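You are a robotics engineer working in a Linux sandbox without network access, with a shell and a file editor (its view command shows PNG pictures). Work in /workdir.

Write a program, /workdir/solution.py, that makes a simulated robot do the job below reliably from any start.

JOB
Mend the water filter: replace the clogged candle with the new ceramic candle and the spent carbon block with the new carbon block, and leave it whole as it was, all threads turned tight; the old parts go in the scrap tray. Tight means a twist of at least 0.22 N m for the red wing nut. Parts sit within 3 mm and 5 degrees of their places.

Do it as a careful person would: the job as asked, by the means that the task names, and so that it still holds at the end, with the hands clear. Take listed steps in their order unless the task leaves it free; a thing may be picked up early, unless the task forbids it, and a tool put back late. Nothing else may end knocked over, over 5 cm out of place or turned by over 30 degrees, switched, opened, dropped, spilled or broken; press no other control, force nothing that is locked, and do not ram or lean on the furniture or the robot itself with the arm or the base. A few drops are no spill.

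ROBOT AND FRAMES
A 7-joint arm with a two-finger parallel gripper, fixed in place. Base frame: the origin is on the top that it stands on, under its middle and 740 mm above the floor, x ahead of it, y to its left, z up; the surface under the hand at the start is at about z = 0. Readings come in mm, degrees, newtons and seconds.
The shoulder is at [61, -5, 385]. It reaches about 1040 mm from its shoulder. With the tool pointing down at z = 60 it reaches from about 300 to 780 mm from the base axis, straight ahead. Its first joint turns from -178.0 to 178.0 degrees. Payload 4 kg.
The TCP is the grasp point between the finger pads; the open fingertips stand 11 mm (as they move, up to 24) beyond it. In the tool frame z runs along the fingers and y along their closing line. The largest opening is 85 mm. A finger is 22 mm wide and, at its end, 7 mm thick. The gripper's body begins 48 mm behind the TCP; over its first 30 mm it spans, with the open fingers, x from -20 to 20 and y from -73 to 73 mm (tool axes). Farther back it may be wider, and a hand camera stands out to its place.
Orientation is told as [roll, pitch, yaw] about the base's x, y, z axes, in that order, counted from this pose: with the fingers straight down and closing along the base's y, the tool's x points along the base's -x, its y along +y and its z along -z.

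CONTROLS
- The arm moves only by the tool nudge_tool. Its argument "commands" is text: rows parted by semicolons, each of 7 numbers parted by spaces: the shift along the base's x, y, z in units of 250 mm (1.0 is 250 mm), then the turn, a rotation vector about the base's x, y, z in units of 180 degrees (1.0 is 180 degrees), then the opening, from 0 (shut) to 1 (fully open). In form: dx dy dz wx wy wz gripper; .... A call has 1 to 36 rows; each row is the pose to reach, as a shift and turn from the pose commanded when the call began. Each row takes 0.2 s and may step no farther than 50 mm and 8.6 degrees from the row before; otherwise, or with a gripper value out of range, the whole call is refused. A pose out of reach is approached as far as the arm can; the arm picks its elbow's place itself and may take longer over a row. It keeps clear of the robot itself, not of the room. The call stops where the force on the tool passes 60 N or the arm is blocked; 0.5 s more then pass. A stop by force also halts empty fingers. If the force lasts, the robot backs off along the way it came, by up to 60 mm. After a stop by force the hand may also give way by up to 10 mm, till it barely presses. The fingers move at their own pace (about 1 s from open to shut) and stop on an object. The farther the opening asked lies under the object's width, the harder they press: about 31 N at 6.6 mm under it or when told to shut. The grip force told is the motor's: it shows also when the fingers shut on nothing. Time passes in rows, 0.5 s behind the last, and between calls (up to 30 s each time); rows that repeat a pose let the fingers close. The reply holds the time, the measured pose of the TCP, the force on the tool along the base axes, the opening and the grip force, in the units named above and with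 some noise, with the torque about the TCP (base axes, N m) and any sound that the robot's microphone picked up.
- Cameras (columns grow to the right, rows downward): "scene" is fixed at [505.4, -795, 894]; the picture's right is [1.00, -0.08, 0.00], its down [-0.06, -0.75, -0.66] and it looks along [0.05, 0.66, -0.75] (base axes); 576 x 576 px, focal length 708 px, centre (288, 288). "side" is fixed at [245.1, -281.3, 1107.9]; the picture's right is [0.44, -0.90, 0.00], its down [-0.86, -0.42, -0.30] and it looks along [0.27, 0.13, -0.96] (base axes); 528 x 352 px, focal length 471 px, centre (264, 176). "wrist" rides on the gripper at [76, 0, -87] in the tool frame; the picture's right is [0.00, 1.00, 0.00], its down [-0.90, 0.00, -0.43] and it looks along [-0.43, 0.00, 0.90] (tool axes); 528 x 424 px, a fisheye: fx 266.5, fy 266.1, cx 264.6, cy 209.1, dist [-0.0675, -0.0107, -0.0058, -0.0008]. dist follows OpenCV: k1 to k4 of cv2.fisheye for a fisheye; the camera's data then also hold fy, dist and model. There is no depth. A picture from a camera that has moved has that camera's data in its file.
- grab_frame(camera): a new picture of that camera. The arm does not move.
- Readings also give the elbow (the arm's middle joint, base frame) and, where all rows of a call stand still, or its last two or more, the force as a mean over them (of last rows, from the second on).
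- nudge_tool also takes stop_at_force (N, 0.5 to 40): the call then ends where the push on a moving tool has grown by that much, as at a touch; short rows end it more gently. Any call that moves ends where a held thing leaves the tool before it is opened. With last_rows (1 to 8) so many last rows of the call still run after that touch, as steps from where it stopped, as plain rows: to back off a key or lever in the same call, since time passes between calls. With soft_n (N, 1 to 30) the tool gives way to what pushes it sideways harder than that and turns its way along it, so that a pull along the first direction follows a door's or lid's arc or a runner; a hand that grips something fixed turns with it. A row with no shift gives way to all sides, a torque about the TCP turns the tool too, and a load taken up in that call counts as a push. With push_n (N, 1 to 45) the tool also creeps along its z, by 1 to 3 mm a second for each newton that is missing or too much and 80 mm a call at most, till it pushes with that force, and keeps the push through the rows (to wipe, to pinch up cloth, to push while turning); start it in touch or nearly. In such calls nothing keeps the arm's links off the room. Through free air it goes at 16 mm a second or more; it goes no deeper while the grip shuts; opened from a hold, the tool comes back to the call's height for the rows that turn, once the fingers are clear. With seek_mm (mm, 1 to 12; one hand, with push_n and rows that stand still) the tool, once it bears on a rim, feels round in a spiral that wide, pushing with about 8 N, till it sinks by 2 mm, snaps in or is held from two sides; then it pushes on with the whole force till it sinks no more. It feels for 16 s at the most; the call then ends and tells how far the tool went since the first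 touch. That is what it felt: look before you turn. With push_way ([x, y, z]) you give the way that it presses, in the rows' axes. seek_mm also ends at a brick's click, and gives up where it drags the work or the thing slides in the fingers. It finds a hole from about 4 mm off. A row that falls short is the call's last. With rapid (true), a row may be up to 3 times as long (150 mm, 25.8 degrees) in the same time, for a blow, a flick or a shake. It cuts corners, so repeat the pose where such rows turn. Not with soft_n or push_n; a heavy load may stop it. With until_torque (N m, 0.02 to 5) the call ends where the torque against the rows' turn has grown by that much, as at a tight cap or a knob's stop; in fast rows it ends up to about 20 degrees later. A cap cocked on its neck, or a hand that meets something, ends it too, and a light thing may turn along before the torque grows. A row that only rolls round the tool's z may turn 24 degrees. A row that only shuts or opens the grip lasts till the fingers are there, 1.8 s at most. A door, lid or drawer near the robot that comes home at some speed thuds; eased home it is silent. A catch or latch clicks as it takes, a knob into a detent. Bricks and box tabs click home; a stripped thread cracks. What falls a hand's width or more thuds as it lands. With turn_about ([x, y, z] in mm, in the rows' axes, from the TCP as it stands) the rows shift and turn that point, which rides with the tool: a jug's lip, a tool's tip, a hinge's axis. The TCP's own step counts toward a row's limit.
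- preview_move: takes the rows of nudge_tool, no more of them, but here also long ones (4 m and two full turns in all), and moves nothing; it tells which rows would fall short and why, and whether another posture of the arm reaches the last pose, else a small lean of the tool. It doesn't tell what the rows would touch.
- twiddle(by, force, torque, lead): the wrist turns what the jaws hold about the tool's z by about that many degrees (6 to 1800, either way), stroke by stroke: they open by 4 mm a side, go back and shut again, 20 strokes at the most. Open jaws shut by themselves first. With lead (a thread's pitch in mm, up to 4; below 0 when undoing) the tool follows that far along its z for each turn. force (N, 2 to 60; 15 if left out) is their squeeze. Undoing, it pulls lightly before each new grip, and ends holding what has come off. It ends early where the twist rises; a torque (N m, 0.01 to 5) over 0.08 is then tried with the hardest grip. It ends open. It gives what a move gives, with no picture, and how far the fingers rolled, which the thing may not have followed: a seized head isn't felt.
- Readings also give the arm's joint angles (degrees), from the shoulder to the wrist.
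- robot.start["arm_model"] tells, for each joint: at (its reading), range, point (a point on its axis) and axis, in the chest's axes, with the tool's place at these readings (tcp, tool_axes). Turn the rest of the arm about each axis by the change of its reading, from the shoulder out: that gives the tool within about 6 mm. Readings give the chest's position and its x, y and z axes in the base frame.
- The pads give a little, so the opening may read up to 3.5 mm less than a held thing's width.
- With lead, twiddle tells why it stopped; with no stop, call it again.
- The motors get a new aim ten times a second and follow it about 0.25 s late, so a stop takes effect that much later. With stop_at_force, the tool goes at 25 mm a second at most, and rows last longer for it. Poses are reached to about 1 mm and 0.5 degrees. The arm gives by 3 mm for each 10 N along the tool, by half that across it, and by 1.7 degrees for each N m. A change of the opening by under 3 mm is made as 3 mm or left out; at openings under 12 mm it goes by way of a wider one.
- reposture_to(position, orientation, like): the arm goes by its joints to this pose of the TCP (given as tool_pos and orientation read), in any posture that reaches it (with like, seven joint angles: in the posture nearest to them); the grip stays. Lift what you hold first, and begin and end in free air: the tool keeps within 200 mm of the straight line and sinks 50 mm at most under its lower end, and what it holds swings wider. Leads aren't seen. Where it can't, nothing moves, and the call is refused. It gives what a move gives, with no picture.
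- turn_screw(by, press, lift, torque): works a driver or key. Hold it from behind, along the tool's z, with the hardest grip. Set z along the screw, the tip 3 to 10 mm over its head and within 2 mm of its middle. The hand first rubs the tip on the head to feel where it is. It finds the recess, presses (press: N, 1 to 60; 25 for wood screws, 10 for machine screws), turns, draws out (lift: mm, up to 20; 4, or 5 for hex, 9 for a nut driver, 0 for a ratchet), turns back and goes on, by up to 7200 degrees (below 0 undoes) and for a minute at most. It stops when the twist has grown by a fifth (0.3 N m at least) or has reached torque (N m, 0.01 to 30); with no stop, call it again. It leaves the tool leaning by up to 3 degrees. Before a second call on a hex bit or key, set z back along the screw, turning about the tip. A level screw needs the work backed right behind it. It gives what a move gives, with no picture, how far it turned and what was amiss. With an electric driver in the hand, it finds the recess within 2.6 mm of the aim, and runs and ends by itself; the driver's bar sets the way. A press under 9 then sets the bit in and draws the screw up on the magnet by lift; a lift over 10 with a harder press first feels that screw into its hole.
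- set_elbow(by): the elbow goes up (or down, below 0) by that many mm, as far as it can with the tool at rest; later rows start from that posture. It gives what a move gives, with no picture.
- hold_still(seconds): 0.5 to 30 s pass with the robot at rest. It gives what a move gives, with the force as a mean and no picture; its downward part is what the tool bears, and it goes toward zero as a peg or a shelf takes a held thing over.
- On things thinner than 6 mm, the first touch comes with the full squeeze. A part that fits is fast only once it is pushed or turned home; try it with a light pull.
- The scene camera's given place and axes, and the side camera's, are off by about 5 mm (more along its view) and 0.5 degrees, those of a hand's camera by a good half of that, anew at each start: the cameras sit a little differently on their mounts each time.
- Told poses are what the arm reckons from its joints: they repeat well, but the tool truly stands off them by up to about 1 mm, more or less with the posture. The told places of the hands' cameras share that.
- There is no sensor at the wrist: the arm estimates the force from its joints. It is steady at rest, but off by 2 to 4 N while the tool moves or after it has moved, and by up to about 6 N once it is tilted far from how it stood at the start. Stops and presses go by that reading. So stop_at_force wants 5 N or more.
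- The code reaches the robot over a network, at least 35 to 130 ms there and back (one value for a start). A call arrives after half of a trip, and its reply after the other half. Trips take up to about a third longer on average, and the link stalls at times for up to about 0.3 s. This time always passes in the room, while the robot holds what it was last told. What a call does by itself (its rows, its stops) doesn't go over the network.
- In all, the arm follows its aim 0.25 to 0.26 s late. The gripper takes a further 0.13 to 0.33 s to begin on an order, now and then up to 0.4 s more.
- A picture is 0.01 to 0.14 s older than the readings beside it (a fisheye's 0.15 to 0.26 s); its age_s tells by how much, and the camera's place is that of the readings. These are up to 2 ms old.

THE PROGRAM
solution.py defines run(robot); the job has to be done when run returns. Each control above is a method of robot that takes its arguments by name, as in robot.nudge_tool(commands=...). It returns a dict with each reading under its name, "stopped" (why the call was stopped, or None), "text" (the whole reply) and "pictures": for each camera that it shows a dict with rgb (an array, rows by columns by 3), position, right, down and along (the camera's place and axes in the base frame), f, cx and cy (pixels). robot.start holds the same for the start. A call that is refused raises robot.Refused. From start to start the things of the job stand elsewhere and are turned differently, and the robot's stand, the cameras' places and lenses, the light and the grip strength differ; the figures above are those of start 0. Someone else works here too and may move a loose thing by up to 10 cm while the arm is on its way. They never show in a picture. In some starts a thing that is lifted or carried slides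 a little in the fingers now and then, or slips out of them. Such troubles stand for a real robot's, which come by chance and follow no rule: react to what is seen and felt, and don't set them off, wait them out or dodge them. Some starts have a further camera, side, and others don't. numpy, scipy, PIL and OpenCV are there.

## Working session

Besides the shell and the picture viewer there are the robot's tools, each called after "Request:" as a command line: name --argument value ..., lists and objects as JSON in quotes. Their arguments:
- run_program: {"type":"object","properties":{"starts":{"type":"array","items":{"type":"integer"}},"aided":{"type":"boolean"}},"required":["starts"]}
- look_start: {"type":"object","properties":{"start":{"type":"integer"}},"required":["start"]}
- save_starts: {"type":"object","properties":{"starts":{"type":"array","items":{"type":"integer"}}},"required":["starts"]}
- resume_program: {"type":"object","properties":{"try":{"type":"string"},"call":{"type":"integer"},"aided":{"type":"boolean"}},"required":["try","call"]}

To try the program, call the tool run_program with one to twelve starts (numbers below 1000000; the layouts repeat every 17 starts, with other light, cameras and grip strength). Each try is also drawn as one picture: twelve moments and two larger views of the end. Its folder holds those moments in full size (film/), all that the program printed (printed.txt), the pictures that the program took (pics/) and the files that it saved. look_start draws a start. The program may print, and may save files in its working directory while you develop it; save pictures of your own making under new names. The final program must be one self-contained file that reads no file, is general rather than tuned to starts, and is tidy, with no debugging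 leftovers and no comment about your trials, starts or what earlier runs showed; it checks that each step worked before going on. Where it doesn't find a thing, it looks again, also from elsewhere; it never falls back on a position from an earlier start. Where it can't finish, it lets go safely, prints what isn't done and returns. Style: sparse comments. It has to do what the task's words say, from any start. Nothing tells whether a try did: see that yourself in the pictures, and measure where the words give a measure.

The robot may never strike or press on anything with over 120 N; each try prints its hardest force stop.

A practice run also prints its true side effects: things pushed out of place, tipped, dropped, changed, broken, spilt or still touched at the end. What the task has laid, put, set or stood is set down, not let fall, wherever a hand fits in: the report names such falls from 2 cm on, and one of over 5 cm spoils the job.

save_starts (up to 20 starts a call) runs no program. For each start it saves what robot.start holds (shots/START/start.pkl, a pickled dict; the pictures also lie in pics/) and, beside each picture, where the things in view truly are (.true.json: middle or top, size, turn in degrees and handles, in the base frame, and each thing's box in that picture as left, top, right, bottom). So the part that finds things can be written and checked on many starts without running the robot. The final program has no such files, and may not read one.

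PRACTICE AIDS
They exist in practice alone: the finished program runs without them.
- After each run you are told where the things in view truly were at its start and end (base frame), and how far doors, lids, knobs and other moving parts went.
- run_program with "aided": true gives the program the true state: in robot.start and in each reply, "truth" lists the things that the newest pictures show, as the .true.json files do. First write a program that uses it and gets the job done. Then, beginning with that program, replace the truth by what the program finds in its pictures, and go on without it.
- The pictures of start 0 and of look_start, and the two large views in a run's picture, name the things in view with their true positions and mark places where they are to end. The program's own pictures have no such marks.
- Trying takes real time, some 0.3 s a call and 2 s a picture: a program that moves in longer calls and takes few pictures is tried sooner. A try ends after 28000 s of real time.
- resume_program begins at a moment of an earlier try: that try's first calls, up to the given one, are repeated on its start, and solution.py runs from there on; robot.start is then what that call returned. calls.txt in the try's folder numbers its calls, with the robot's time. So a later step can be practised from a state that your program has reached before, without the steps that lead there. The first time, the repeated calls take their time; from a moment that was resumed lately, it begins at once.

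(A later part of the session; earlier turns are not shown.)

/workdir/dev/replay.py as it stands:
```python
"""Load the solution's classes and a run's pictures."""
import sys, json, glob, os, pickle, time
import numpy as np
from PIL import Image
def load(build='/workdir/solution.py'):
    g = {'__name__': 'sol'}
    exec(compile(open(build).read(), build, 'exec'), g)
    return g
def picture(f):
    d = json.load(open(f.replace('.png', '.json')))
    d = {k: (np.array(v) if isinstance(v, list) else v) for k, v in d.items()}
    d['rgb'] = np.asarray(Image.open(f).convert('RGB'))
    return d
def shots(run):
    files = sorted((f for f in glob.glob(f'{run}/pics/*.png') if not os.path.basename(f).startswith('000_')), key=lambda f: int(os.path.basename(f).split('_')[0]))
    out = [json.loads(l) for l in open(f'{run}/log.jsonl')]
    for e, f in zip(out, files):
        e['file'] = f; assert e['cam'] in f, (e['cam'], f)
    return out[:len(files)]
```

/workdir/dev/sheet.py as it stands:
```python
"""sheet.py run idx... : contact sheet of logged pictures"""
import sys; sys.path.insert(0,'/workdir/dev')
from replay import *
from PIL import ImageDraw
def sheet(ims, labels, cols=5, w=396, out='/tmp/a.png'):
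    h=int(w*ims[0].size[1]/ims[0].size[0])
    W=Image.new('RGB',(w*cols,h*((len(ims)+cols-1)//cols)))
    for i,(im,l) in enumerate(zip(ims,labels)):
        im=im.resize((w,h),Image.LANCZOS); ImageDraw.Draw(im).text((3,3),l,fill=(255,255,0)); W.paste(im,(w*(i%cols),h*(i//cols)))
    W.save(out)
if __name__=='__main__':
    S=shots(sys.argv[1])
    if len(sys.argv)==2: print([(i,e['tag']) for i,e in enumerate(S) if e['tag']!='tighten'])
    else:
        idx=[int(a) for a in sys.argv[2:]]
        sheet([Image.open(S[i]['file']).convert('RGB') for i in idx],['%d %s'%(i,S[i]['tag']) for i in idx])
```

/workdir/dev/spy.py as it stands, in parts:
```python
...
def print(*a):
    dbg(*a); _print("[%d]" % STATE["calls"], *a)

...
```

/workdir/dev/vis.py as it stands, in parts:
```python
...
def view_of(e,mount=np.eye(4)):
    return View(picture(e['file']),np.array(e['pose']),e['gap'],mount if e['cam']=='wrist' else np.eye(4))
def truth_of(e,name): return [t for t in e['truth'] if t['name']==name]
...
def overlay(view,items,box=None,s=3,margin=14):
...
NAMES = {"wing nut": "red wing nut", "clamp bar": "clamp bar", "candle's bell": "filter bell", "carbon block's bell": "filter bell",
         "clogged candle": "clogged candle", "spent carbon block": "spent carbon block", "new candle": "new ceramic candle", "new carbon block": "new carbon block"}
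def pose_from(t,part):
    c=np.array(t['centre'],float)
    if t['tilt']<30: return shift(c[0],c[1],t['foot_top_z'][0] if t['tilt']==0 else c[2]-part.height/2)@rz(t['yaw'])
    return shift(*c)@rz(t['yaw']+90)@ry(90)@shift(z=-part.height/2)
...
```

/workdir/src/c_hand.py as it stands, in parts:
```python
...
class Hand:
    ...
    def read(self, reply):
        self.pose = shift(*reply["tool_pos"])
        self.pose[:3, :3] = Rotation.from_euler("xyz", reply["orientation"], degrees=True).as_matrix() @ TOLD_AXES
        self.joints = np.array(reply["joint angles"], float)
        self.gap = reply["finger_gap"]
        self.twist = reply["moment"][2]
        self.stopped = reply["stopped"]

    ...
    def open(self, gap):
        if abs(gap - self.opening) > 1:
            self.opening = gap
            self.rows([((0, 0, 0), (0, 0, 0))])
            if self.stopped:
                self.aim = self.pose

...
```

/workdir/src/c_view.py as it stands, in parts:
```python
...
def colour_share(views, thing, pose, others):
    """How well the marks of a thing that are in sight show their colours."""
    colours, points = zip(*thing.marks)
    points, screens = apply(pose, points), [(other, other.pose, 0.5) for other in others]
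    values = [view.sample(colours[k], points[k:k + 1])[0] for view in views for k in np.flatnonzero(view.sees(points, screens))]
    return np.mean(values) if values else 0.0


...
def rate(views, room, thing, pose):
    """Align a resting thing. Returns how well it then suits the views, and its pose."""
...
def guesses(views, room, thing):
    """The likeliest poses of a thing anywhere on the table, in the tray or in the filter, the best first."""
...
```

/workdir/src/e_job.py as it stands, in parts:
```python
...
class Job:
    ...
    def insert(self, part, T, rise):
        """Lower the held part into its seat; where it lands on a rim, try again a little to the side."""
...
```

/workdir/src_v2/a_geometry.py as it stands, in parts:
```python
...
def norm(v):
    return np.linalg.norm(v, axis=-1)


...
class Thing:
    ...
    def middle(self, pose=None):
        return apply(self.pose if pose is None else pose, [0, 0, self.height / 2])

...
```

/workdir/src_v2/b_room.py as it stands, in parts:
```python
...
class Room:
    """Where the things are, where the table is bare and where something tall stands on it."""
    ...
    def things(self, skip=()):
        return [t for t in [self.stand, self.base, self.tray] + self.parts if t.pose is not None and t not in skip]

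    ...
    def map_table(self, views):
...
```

View /tmp/a.png

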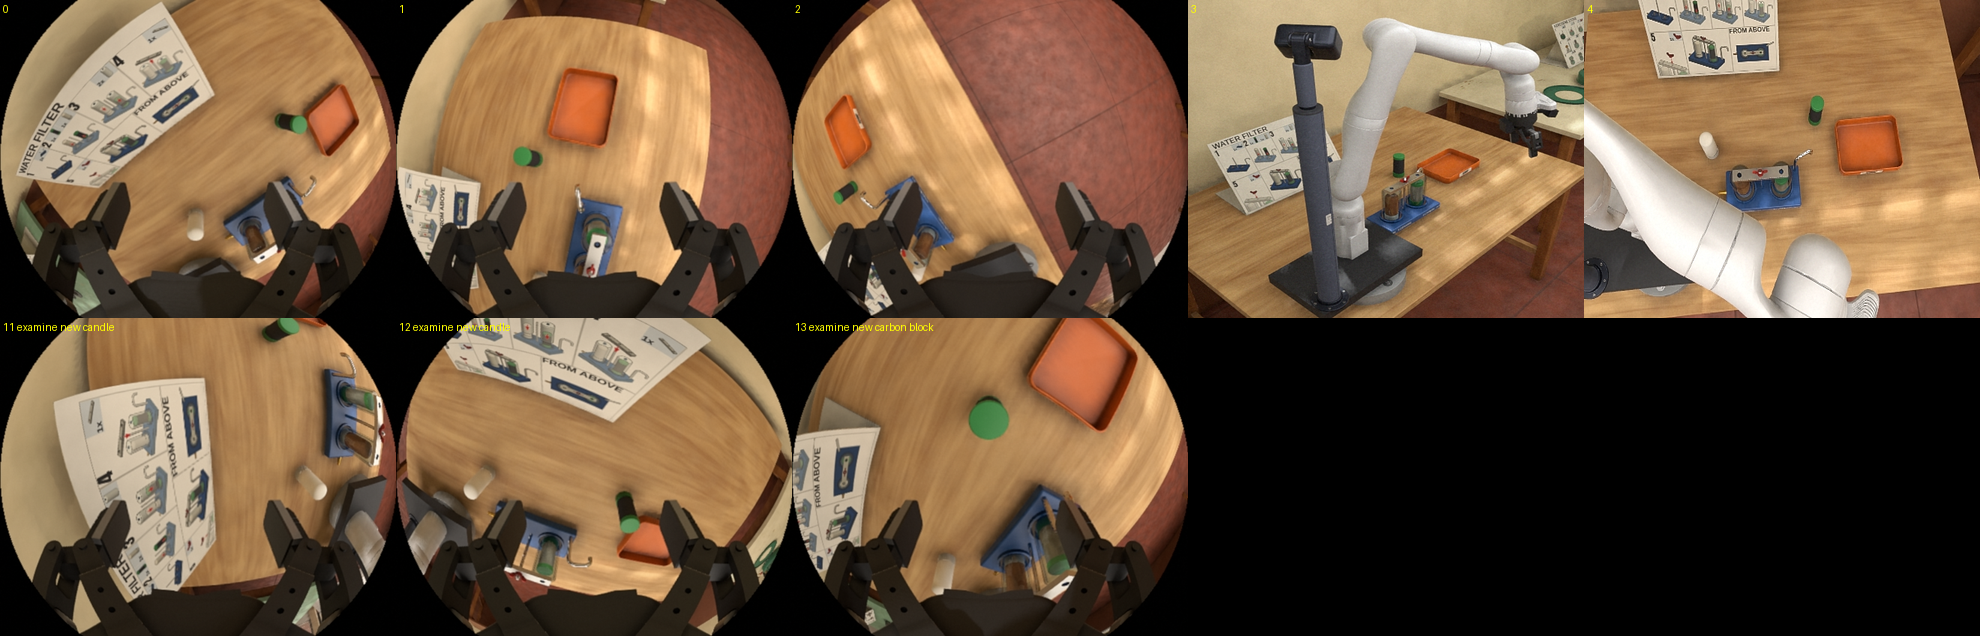

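```bash
cd /workdir && cat > dev/t_find.py <<'EOF'
"""t_find.py run thing idx... : replay a search"""
exec(open('/workdir/dev/vis.py').read())
def room_at(S,i):
    room=Room(); first=next(e for e in S if e['tag'].startswith('examine'))
    names={t.name:t for t in [room.base,room.tray]+room.parts}
    for k,v in first['room'].items():
        if k in names: names[k].pose=np.array(v)
    room.map_table([view_of(e,np.array(first['mount'])) for e in S[:5] if e['tag']==''])
    for k,v in S[i]['room'].items():
        if k in names: names[k].pose=np.array(v)
    return room,names
if __name__=='__main__':
    r=sys.argv[1]; S=shots(r); idx=[int(a) for a in sys.argv[3:]]
    mount=np.array(S[-1]['mount']); V=[view_of(S[i],mount) for i in idx]
    room,names=room_at(S,max(idx[-1],11)); thing=names[sys.argv[2]]
    ts=[t for e in S[idx[0]:idx[-1]+1] for t in truth_of(e,NAMES[thing.name])]
    t=min(ts,key=lambda t:norm(thing.middle()-t['centre'])); T=pose_from(t,thing); print('truth',t['centre'],t['tilt'],'last',thing.middle().round())
    if idx[0]==0: thing.pose=None
    near=[v for v in V if not v.fixed]
    print('true rate %.2f'%rate(near,room,thing,T)[0],'share',[round(float(colour_share([v],thing,T,room.things([thing]))),2) for v in V])
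    _cs=colour_search
    def colour_search(*a):
        P=_cs(*a)
        for p in P: print('  ',thing.middle(p).round(),'%.2f'%rate(near,room,thing,p)[0], '%.2f'%colour_share(V,thing,p,[]))
        return P
    print([thing.middle(p).round().tolist() for p in guesses(V,room,thing)])
    sheet([overlay(v,[(thing,T,[])],margin=25).resize((380,380)) for v in V],list(map(str,idx)),5,380)
EOF
python3 dev/t_find.py runs/022_start49 "new candle" 0 1 2 3 4; cp /tmp/a.png /tmp/b.png; python3 dev/sheet.py runs/022_start20 | tr ')' '\n' | grep -n "find\|examine" | tr '\n' ' ' | cut -c1-1500
```

```text
truth [252.0, -144.0, 55.0] 0 last [ 500. -332.   20.]
true rate 0.62 share [0.7, 0.0, 1.0, 0.0, 1.0]
   [ 705. -580.   54.] 0.01 0.83
   [ 660. -985.   54.] 0.03 0.84
   [ 710. -515.   54.] 0.06 0.73
   [ 705. -955.   54.] 0.00 0.69
   [ 225. -135.   20.] 0.20 0.66
   [ 490. -160.   20.] 0.25 0.95
   [ 260. -130.   20.] 0.08 0.75
   [110. -60.  20.] 0.00 0.50
[[510.0, -134.0, 20.0], [229.0, -127.0, 20.0], [276.0, -120.0, 20.0]]
11:, (10, 'examine scrap tray' 12:, (11, 'examine new candle' 13:, (12, 'examine new carbon block' 50:, (49, 'find new carbon block' 51:, (50, 'find new carbon block' 52:, (51, 'find new carbon block' 53:, (52, 'find new carbon block' 54:, (53, 'examine new carbon block' 71:, (70, "find carbon block's bell" 72:, (71, "find carbon block's bell" 73:, (72, "find carbon block's bell" 74:, (73, "find carbon block's bell" 75:, (74, "examine carbon block's bell" 76:, (75, "examine carbon block's bell" 77:, (76, "examine carbon block's bell" 78:, (77, "examine carbon block's bell" 79:, (78, "examine carbon block's bell" 80:, (79, "find carbon block's bell" 81:, (80, "find carbon block's bell" 82:, (81, "find carbon block's bell" 83:, (82, "find carbon block's bell"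 84:, (83, "find carbon block's bell" 85:, (84, "find carbon block's bell" 86:, (85, "examine carbon block's bell" 87:, (86, "examine carbon block's bell" 88:, (87, "examine carbon block's bell" 89:, (88, "examine carbon block's bell" 90:, (89, "examine carbon block's bell" 91:, (90, "examine carbon block's bell" 92:, (91, "find carbon block's bell" 93:, (92, "find carbon block's bell" 94:, (93, "find carbon block's bell" 95:, (94, "find carbon block's bell" 96:, (95, "find carbon block's bell" 97:, (96, "examine carbon block's bell" 106:, (105, 'find clamp bar' 107:, (106, 'find clamp bar' 108:, (107, 'find clamp bar' 109:, (108, 'find clamp bar' 110:, (109, 'examine clamp bar' 
```

```bash
cd /workdir && python3 dev/t_find.py runs/022_start20 "carbon block's bell" 70 71 72 73; python3 - <<'EOF'
from PIL import Image
a=Image.open('/tmp/b.png'); b=Image.open('/tmp/a.png')
import sys; sys.path.insert(0,'/workdir/dev')
from sheet import *
S=shots('/workdir/runs/022_start20'); idx=[70,71,72,73,96]
sheet([Image.open(S[i]['file']).convert('RGB') for i in idx],list(map(str,idx)),5,380,'/tmp/c.png'); c=Image.open('/tmp/c.png')
W=Image.new('RGB',(1900,a.size[1]+b.size[1]+c.size[1])); W.paste(a,(0,0)); W.paste(b,(0,a.size[1])); W.paste(c,(0,a.size[1]+b.size[1])); W.save('/tmp/a.png')
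EOF
```

```text
truth [423.0, -282.0, 68.0] 0 last [ 420. -280.   68.]
true rate 0.69 share [1.0, 1.0, 0.0, 0.0]
   [ 560. -245.   68.] 0.05 0.99
   [ 590. -295.   68.] 0.00 0.67
   [ 610. -265.   68.] 0.11 0.99
   [560.  15.  68.] 0.00 0.67
   [ 510. -205.   29.] 0.07 0.99
   [ 650. -290.   29.] 0.00 1.00
   [ 545. -225.   29.] 0.12 1.00
   [ 480. -140.   29.] 0.14 1.00
[[473.0, -123.0, 29.0], [607.0, -248.0, 68.0], [529.0, -205.0, 29.0]]
```

View /tmp/a.png

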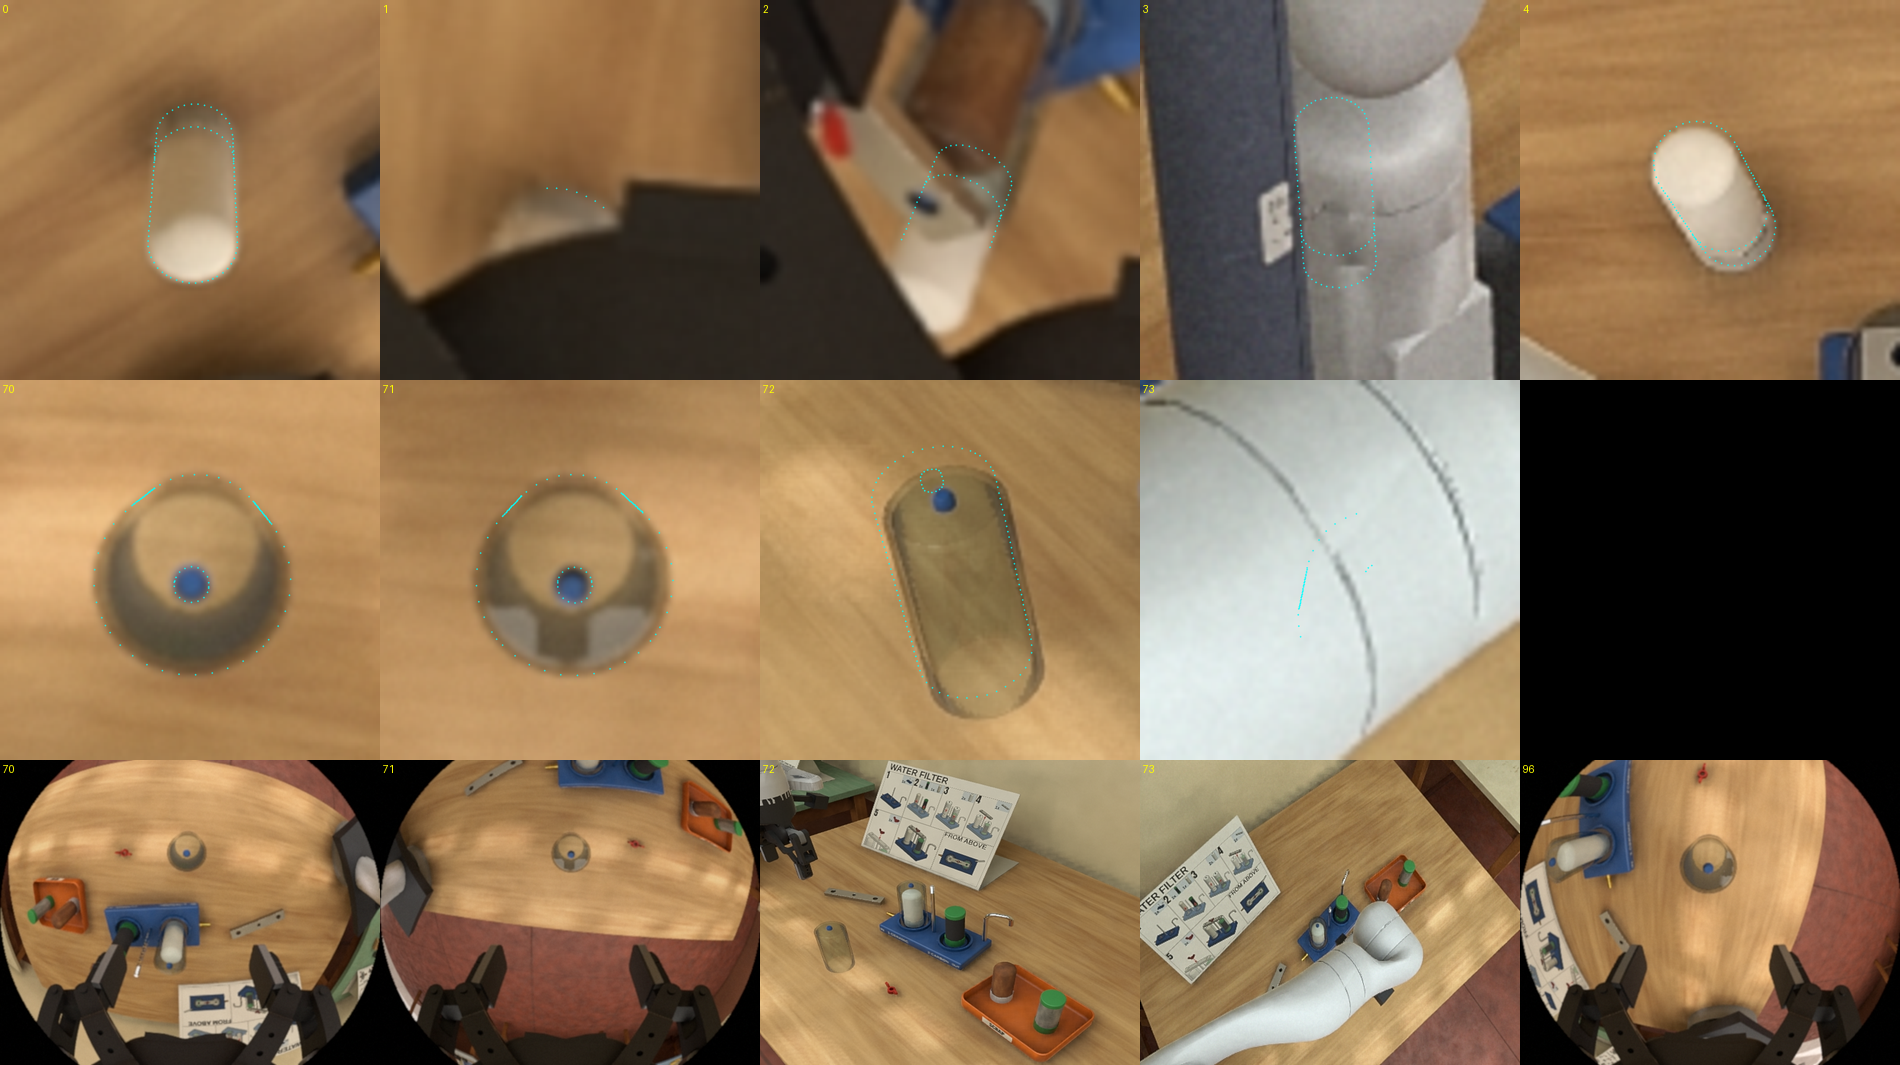

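```bash
cd /workdir && awk '$1>=150 && $1<=232 || $1>=385 && $1<=760' runs/022_start50/debug.txt | grep -v "confirm filter base True\|-> True$\|-> False$\|examine" | cut -c1-170 | sed 's/ tilt 0\/0//; s/   */ /g' | awk '/feel stop/{printf "%s:%s ", $1,$5; next} {print}' | cut -c1-260
```

```text
 153 259 confirm clamp bar True 0.90 shift [0.2, -1.1] err [1.0, -0.5, 0.0]
 153 259 check clamp bar 1.15 [260.0, 639.5, 0.0] err [1.0, -0.5, 0.0]
 153 259 carry clamp bar table
 153 259 carry candle's bell table
 153 259 plan candle's bell table ([382.9, 303.5, 136.0],[220.0, 360.0, 0.0],table)
 159 268 confirm candle's bell True 0.58 shift [0.3, 0.5] err [0.9, -0.5, -0.5]
 159 268 check candle's bell 0.00 [382.9, 303.5, 30.0] err [0.9, -0.5, -0.5]
 164 273 confirm candle's bell True 0.52 shift [0.4, 0.4] err [0.9, -0.5, -0.5]
 166 277 Setback: the candle's bell slipped out.
 166 277 get_clear
 168 279 find candle's bell
 178 302 guesses candle's bell 4 [384.1, 303.2, 30.0]0 [471.4, 220.2, 29.2]90 [536.0, 371.2, 29.2]90
 181 310 -> (0.76,[384.0, 303.3, 30.0]) [384.1, 303.2, 30.0] err [1.1, -0.8, -0.5]
 181 310 -> None [384.0, 303.3, 30.0] err [1.0, -0.7, -0.5]
 181 310 carry candle's bell table
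 181 310 plan candle's bell table ([384.0, 303.3, 136.0],[220.0, 360.0, 0.0],table)
 185 315 confirm candle's bell True 0.62 shift [0.1, 0.9] err [1.0, -0.7, -0.5]
 185 315 check candle's bell 0.00 [384.0, 303.3, 30.0] err [1.0, -0.7, -0.5]
 189 319 confirm candle's bell True 0.51 shift [-0.1, 0.5] err [1.0, -0.7, -0.5]
 191 324 Setback: the candle's bell slipped out.
 191 324 get_clear
 193 327 find candle's bell
 204 350 guesses candle's bell 4 [383.8, 303.7, 30.0]0
 207 358 -> (0.74,[384.1, 303.4, 30.0]) [383.8, 303.7, 30.0] err [0.8, -1.3, -0.5]
 207 358 -> None [384.1, 303.4, 30.0] err [1.1, -1.6, -0.5]
 207 358 carry candle's bell table
 207 358 plan candle's bell table ([384.1, 303.4, 136.0],[220.0, 360.0, 0.0],table)
 212 365 confirm candle's bell True 0.58 shift [-0.2, 1.2] err [1.1, -1.6, -0.5]
 212 365 check candle's bell 0.00 [384.1, 303.4, 30.0] err [1.1, -1.6, -0.5]
 217 370 confirm candle's bell True 0.54 shift [-0.6, 0.7] err [1.1, -1.6, -0.5]
 222 378 check_load 0.00 [383.9, 303.1, 153.6] err [0.9, -0.7, 0.1] grip [0.4, 0.4, 106.3]
 227 384 check_load None 0.00 [220.2, 359.9, 55.1] err [1.1, -0.3, -0.4] grip [0.4, 0.4, 106.3]
230:5.4  386 597 check_load 0.00 [219.7, 360.3, 54.6] err [0.7, 0.2, 0.1] grip [-0.2, -0.6, 106.1]
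 392 604 check_load filter base 0.00 [368.1, 358.6, 0.0] [382.7, 303.6, 154.2] err [0.8, -0.5, -0.3] grip [-0.2, -0.6, 106.1]
395:11.0 398:11.1 401:11.3 404:11.2 407:11.2 410:10.8 413:10.6 416:11.2 419:11.1 422:11.3 425:11.4 428:11.2 431:10.9 434:10.6 437:11.0 440:10.9 443:10.9  444 656 Setback: the candle's bell does not go into its seat.
 444 656 get_clear
 444 656 set_down
 448 660 check_load 0.00 [387.6, 302.4, 150.6] err [0.4, -0.7, 0.1] tilt 1/0 grip [1.1, -0.6, 110.7]
 454 666 check_load None 0.00 [200.5, 340.2, 54.6] err [0.3, 0.1, 0.1] tilt 1/0 grip [1.1, -0.6, 110.7]
457:6.3  460 674 find candle's bell
 470 696 guesses candle's bell 4 [200.5, 338.7, 0.0]0 [276.4, 327.9, 29.2]90
 473 704 -> (0.68,[200.3, 339.1, 0.0]) [200.5, 338.7, 0.0] err [1.5, -0.3, -0.5]
 473 704 -> None [200.3, 339.1, 0.0] err [1.3, 0.1, -0.5]
 473 704 carry candle's bell filter
 473 704 plan candle's bell filter ([200.3, 339.1, 106.0],[382.9, 303.5, 30.0],filter)
 476 710 confirm candle's bell True 0.76 shift [0.3, -0.3] err [1.7, -0.2, -0.5]
 476 710 check candle's bell 0.44 [200.7, 338.8, 0.0] err [1.7, -0.2, -0.5]
 481 715 confirm candle's bell True 0.56 shift [-0.5, 0.1] err [1.2, -0.1, -0.5]
 483 719 Setback: the candle's bell slipped out.
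 483 719 get_clear
 485 722 find candle's bell
 496 740 guesses candle's bell 4 [256.8, 330.4, 29.2]90 [34.4, 362.9, 0.0]0
 502 760 -> (0.08,[276.5, 339.7, 29.2]) [256.8, 330.4, 29.2] err [95.5, 26.0, -38.8] tilt 0/90
 502 760 REFUSED reposture_to {'position': [54.00229069568944, 333.8744114687729, 237.5], 'orientation': [6.3611093629270335e-15, 0.0, -55.96680583762091], 'like': 
 510 768 -> (0.00,[22.5, 371.3, 0.0]) [34.4, 362.9, 0.0] err [-158.6, -1.1, -0.5]
 511 770 REFUSED reposture_to {'position': [-211.5543919489201, 395.80072285589915, 400.0], 'orientation': [0.0, 0.0, 94.4535770487367], 'like': [124.4535770487367, 2
 534 797 guesses candle's bell 10 [194.1, 363.1, 0.0]0 [276.4, 291.2, 29.2]90 [176.4, 351.3, 29.2]90
 537 810 -> (0.57,[194.0, 363.5, 0.0]) [194.1, 363.1, 0.0] err [1.1, -0.9, -0.5]
 537 810 -> None [194.0, 363.5, 0.0] err [1.0, -0.5, -0.5]
 537 810 carry candle's bell filter
 537 810 plan candle's bell filter ([194.0, 363.5, 106.0],[382.9, 303.5, 30.0],filter)
 541 818 confirm candle's bell True 0.78 shift [0.0, 0.1] err [1.1, -0.4, -0.5]
 541 818 check candle's bell 0.15 [194.1, 363.6, 0.0] err [1.1, -0.4, -0.5]
 546 823 confirm candle's bell True 0.63 shift [-0.3, -0.3] err [0.7, -0.6, -0.5]
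 550 828 check_load 0.00 [193.4, 363.4, 54.4] err [0.4, 0.4, -0.1] grip [-0.5, -0.4, 106.6]
 556 839 check_load filter base 0.00 [368.1, 358.6, 0.0] [382.3, 303.9, 154.1] err [0.3, -0.3, -0.4] grip [-0.5, -0.4, 106.6]
559:4.9  559 847 insert candle's bell [382.7, 304.2, 136.6] 124.00 None
 564 852 confirm candle's bell True 0.59 shift [0.3, 0.1] err [0.3, -0.2, -0.5]
 564 852 check candle's bell 0.00 [382.3, 303.8, 30.0] err [0.3, -0.2, -0.5]
 564 852 carry candle's bell filter
 564 852 carry carbon block's bell filter
 564 852 plan carbon block's bell filter ([480.1, 419.9, 106.0],[353.3, 413.6, 30.0],filter)
 569 864 confirm carbon block's bell True 0.77 shift [-0.2, -0.0] err [0.9, -1.1, -0.5]
 569 864 check carbon block's bell 0.20 [479.9, 419.9, 0.0] err [0.9, -1.1, -0.5]
 574 869 confirm carbon block's bell True 0.59 shift [-0.0, 0.3] err [0.9, -0.8, -0.5]
 579 875 check_load 0.00 [477.0, 422.6, 61.5] err [-0.6, 0.7, 31.9] tilt 0/1 grip [-3.6, -0.2, 99.2]
 585 881 check_load filter base 0.00 [368.1, 358.6, 0.0] [353.0, 412.9, 154.0] err [-0.7, 1.1, 32.5] tilt 1/0 grip [-3.6, -0.2, 99.2]
588:45.6 591:45.8 594:45.9 597:37.3 600:37.2 603:37.1 606:37.6 609:37.8 612:37.7 615:41.5 618:36.8 621:36.8 624:36.7 627:36.6 630:36.3 633:36.3 636:36.6  637 931 Setback: the carbon block's bell does not go into its seat.
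 637 931 get_clear
 637 931 set_down
 641 935 check_load 0.00 [350.3, 421.3, 148.6] err [-5.5, 6.3, 24.1] tilt 1/1 grip [-12.5, -0.2, 105.7]
 646 945 check_load None 0.00 [202.4, 350.4, 61.5] err [0.5, 0.5, 33.0] grip [-1.5, -0.2, 99.5]
649:10.7  652 953 find carbon block's bell
 662 974 guesses carbon block's bell 4 [201.1, 339.1, 0.0]0 [257.5, 327.5, 29.2]90 [255.4, 145.3, 29.2]90
 665 982 -> (0.70,[201.3, 339.5, 0.0]) [201.1, 339.1, 0.0] err [1.1, -0.9, -0.5]
 665 982 -> None [201.3, 339.5, 0.0] err [1.3, -0.5, -0.5]
 665 982 carry carbon block's bell filter
 665 982 plan carbon block's bell filter ([201.3, 339.5, 106.0],[353.3, 413.6, 30.0],filter)
 669 987 confirm carbon block's bell True 0.77 shift [-0.2, 0.1] err [1.1, -0.4, -0.5]
 669 987 check carbon block's bell 0.26 [201.1, 339.6, 0.0] err [1.1, -0.4, -0.5]
 674 992 confirm carbon block's bell True 0.59 shift [-0.6, 0.2] err [0.5, -0.2, -0.5]
 679 998 check_load 0.00 [200.7, 339.8, 55.2] err [0.7, -0.2, -0.3] grip [0.1, -0.0, 105.7]
 684 1008 check_load filter base 0.00 [368.1, 358.6, 0.0] [352.6, 413.7, 150.5] err [1.5, -1.2, 0.0] grip [0.9, -0.0, 108.7]
687:5.2  687 1016 insert carbon block's bell [353.7, 413.3, 138.7] 124.00 None
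 692 1020 confirm carbon block's bell True 0.69 shift [-0.2, 0.4] err [1.5, -0.9, -0.5]
 692 1020 check carbon block's bell 0.00 [353.5, 413.1, 30.0] err [1.5, -0.9, -0.5]
 692 1020 carry carbon block's bell filter
 692 1020 carry clamp bar filter
 692 1020 plan clamp bar filter ([260.0, 639.5, 26.0],[368.1, 358.6, 157.0],filter)
 698 1031 confirm clamp bar True 0.89 shift [-0.1, 0.1] err [0.9, -0.4, 0.0]
 698 1031 check clamp bar 0.16 [259.9, 639.6, 0.0] err [0.9, -0.4, 0.0]
 702 1035 confirm clamp bar True 0.86 shift [0.1, -0.2] err [1.0, -0.6, 0.0]
 707 1040 check_load 0.00 [259.9, 639.7, 55.1] err [0.9, -0.3, 0.1] grip [0.1, 0.0, 25.9]
 708 1043 Setback: the clamp bar slipped out.
 708 1043 get_clear
 710 1046 find clamp bar
 720 1066 guesses clamp bar 4 [263.1, 640.7, 0.0]0 [369.7, 374.7, 157.0]0 [250.9, 569.8, -0.0]0
 723 1075 -> (0.88,[263.0, 641.2, 0.0]) [263.1, 640.7, 0.0] err [2.1, -1.3, 0.0]
 723 1075 -> None [263.0, 641.2, 0.0] err [2.0, -0.8, 0.0]
 723 1075 carry clamp bar filter
 723 1075 plan clamp bar filter ([263.0, 641.2, 26.0],[368.1, 358.6, 157.0],filter)
 728 1080 confirm clamp bar True 0.88 shift [0.2, 0.1] err [2.2, -0.7, 0.0]
 728 1080 check clamp bar 0.21 [263.2, 641.3, 0.0] err [2.2, -0.7, 0.0]
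 732 1084 confirm clamp bar True 0.85 shift [-0.2, 0.1] err [2.0, -0.6, 0.0]
 737 1090 check_load 0.00 [262.9, 641.5, 54.6] err [0.9, -0.6, 1.6] grip [0.3, 0.0, 26.1]
 742 1096 check_load filter base 0.00 [368.1, 358.6, 0.0] [368.1, 358.0, 195.6] err [1.1, -1.0, -0.4] grip [0.1, 0.0, 31.6]
745:5.2  745 1101 insert clamp bar [368.1, 358.5, 188.6] 44.00 None
 750 1105 confirm clamp bar True 0.86 shift [0.1, 0.1] err [0.6, -1.0, 0.0]
 750 1105 check clamp bar 0.00 [368.6, 359.0, 157.0] err [0.6, -1.0, 0.0]
 750 1105 carry clamp bar filter
 750 1105 carry wing nut filter
 750 1105 plan wing nut filter ([560.3, 359.8, 26.0],[368.1, 358.6, 169.0],filter)
 756 1114 confirm wing nut True 0.58 shift [-0.1, -0.2] err [1.1, -1.4, 0.0]
 756 1114 check wing nut 0.26 [560.1, 359.6, 0.0] err [1.1, -1.4, 0.0]
 760 1118 confirm wing nut True 0.55 shift [-0.1, 0.1] err [1.0, -1.3, 0.0]
```

```bash
cd /workdir && cat > dev/t_moves.py <<'EOF'
import sys; sys.path.insert(0,'/workdir/dev')
from replay import *
for r in sorted(glob.glob('/workdir/runs/'+sys.argv[1]+'_*')):
    if not os.path.exists(r+'/log.jsonl'): continue
    S=[json.loads(l) for l in open(r+'/log.jsonl')]; last={}; out=[]; prev=None
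    for e in S:
        H=np.array(e['pose'])
        for t in e['truth']:
            if t['name'] in('filter bell','scrap tray'): continue
            p=np.array(t.get('centre',t.get('top'))); n=t['name']
            if n in last:
                q,near,c=last[n]
                if not near and np.linalg.norm(p-q)>9 and np.linalg.norm(H[:2,3]-q[:2])>0: out.append((c,e.get('call'),n,q.tolist(),p.tolist()))
            last[n]=[p,False,e.get('call')]
        for n in last:
            if np.linalg.norm(H[:3,3]-last[n][0])<60 or (e['held'] and e['held'].split()[-1] in n): last[n][1]=True
    print(r[-11:],[o for o in out if 'nut' not in o[2]])
EOF
python3 dev/t_moves.py '0[12][0-9]' | grep -v "\[\]$" | cut -c1-300; python3 - <<'EOF'
import re,glob
for f in sorted(glob.glob('/workdir/runs/02[12]*/debug.txt')):
    out=[]
    for l in open(f):
        m=re.search(r'err \[([^\]]*)\] tilt (\d+)/(\d+) grip \[(.*?)\]',l)
        if m:
            e,g=eval(m[1]),eval(m[4]); out.append((int(l.split()[0]),round(g[0]+0,1),round(g[2]+e[2],1)))
    d=[(b[0],round(b[2]-a[2],1)) for a,b in zip(out,out[1:]) if b[0]-a[0]<14 and abs(b[2]-a[2])>2]
    if d: print(f[14:25],d)
EOF
```

```text
019_start22 [(405, 410, 'filter base', [608.0, -118.0, 94.0], [597.0, -127.0, 94.0]), (405, 410, 'new ceramic candle', [544.0, -101.0, 85.0], [560.0, -72.0, 85.0]), (405, 410, 'new carbon block', [650.0, -142.0, 84.0], [615.0, -172.0, 84.0]), (420, 447, 'filter base', [591.0, -120.0, 94.0], [590.0, 
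019_start25 [(414, 419, 'filter base', [430.0, -263.0, 94.0], [420.0, -267.0, 94.0]), (414, 419, 'new ceramic candle', [391.0, -210.0, 85.0], [458.0, -212.0, 85.0]), (414, 419, 'new carbon block', [450.0, -308.0, 84.0], [384.0, -300.0, 84.0]), (419, 424, 'filter base', [420.0, -267.0, 94.0], [420.0,
019_start26 [(18, 148, 'filter base', [602.0, -131.0, 94.0], [604.0, -120.0, 94.0]), (18, 148, 'clamp bar', [592.0, -130.0, 163.0], [593.0, -119.0, 163.0]), (18, 148, 'spent carbon block', [634.0, -168.0, 84.0], [638.0, -154.0, 84.0])]
022_start20 [(578, 583, 'clamp bar', [400.0, -20.0, 6.0], [465.0, 52.0, 6.0])]
021_start38 [(146, 2.1), (306, 6.3)]
021_start44 [(348, 5.7)]
021_start47 [(408, 3.0), (435, 3.2)]
022_start50 [(646, 2.7), (684, 3.3), (742, 3.5)]
```

```bash
cd /workdir && awk '$1>=560 && $1<=640' runs/022_start20/debug.txt | grep -v "confirm filter base True\|-> True$\|-> False$" | cut -c1-170 | sed 's/ tilt 0\/0//; s/   */ /g' | head -30; awk '$1>=578 && $1<=586' runs/022_start20/calls.log | cut -c1-130; python3 dev/sheet.py runs/022_start20 103 104 105 106 109
```

```text
 564 884 check_load filter base 0.00 [609.9, -186.5, 0.0] [655.9, -219.5, 153.7] err [-0.9, 0.5, 0.2] grip [-0.8, 0.4, 105.9]
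 567 892 feel stop 5.0 above aim
 567 892 insert carbon block's bell [656.6, -219.8, 135.9] 124.00 None
 572 897 confirm carbon block's bell True 0.52 shift [0.4, -0.2] err [-0.6, -0.0, -0.5]
 572 897 check carbon block's bell 0.00 [656.4, -220.0, 30.0] err [-0.6, -0.0, -0.5]
 572 897 carry carbon block's bell filter
 572 897 carry clamp bar filter
 572 897 plan clamp bar filter ([403.1, -21.3, 27.5],[609.9, -186.5, 157.0],filter)
 578 906 confirm clamp bar True 0.74 shift [-0.1, 0.4] err [-0.4, -0.0, 0.0]
 578 906 check clamp bar 0.38 [399.6, -20.0, 0.0] err [-0.4, -0.0, 0.0]
 583 912 confirm clamp bar False 0.00 shift [7.7, 8.4] err [-65.4, -72.0, 0.0]
 584 913 plan clamp bar filter ([402.9, -20.9, 27.5],[609.9, -186.5, 157.0],filter)
 587 915 confirm clamp bar False 0.00 shift [-8.5, 1.5] err [-65.4, -72.0, 0.0]
 587 915 find clamp bar
 598 938 guesses clamp bar 4 [463.4, 51.8, 0.0]0 [620.5, -180.7, 157.0]0 [519.2, 39.5, 0.0]0
 598 938 examine clamp bar
 601 947 -> (0.84,[463.8, 51.9, 0.0]) [463.4, 51.8, 0.0] err [-1.6, -0.2, 0.0]
 601 947 -> None [463.8, 51.9, 0.0] err [-1.2, -0.1, 0.0]
 601 947 check clamp bar 96.46 [463.8, 51.9, 0.0] err [-1.2, -0.1, 0.0]
 601 947 plan clamp bar filter ([463.8, 51.9, 26.0],[609.9, -186.5, 157.0],filter)
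 604 950 confirm clamp bar True 0.87 shift [0.6, -0.1] err [-0.6, -0.2, 0.0]
 604 950 check clamp bar 0.58 [464.4, 51.8, 0.0] err [-0.6, -0.2, 0.0]
 609 956 confirm clamp bar True 0.85 shift [-0.3, -0.3] err [-0.9, -0.5, 0.0]
 613 960 check_load 0.00 [463.9, 51.9, 54.7] err [-1.1, -0.1, -0.3] grip [-0.1, -0.0, 26.2]
 619 968 check_load filter base 0.00 [609.9, -186.5, 0.0] [609.9, -186.2, 201.2] err [-0.1, 0.8, 0.2] grip [-0.1, -0.0, 26.2]
 622 973 feel stop 4.8 above aim
 622 973 insert clamp bar [609.9, -186.5, 183.2] 44.00 None
 627 977 confirm clamp bar True 0.76 shift [-0.8, -0.2] err [0.8, 0.7, 0.0]
 627 977 check clamp bar 0.00 [610.8, -186.3, 157.0] err [0.8, 0.7, 0.0]
 627 977 carry clamp bar filter
579 nudge 907.3 [402.8,-21.0,72.8] [-0.2,-10.0,165.3] [-0.2,0.7,1.6] [-0.1,-0.18,0.08] 49.6 0.0 j=[-6, 46, 0, 117, -4, 27, -6] 
580 nudge 909.7 [403.0,-21.1,27.5] [-0.2,-9.9,165.3] [2.9,0.4,0.7] [-0.05,0.38,-0.01] 49.6 0.1 j=[-6, 53, 0, 116, -4, 21, -6] 
581 hold_ 910.8 [402.8,-21.0,27.1] [-0.2,-9.9,165.3] [3.1,0.8,1.0] [-0.08,0.38,0.02] 49.6 0.0 j=[-6, 53, 0, 116, -4, 21, -6] 
582 hold_ 911.9 [402.8,-21.0,27.1] [-0.2,-9.9,165.3] [3.0,0.9,1.1] [-0.1,0.35,0.01] 49.6 0.0 j=[-6, 53, 0, 116, -4, 21, -6] 
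584 nudge 913.2 [403.2,-20.7,83.4] [-0.2,-9.8,165.3] [0.4,-0.6,0.1] [0.18,0.05,-0.14] 49.6 0.0 j=[-5, 44, 0, 117, -4, 29, -6] 
585 nudge 914.0 [402.9,-21.3,82.7] [-0.2,-10.0,165.3] [0.5,-0.8,0.3] [0.19,0.07,-0.13] 49.6 0.1 j=[-5, 44, 0, 117, -4, 29, -6] 
586 hold_ 915.1 [402.9,-21.3,82.7] [-0.2,-9.9,165.3] [0.7,-0.8,0.4] [0.19,0.08,-0.15] 49.6 0.1 j=[-5, 44, 0, 117, -4, 29, -6] 
```

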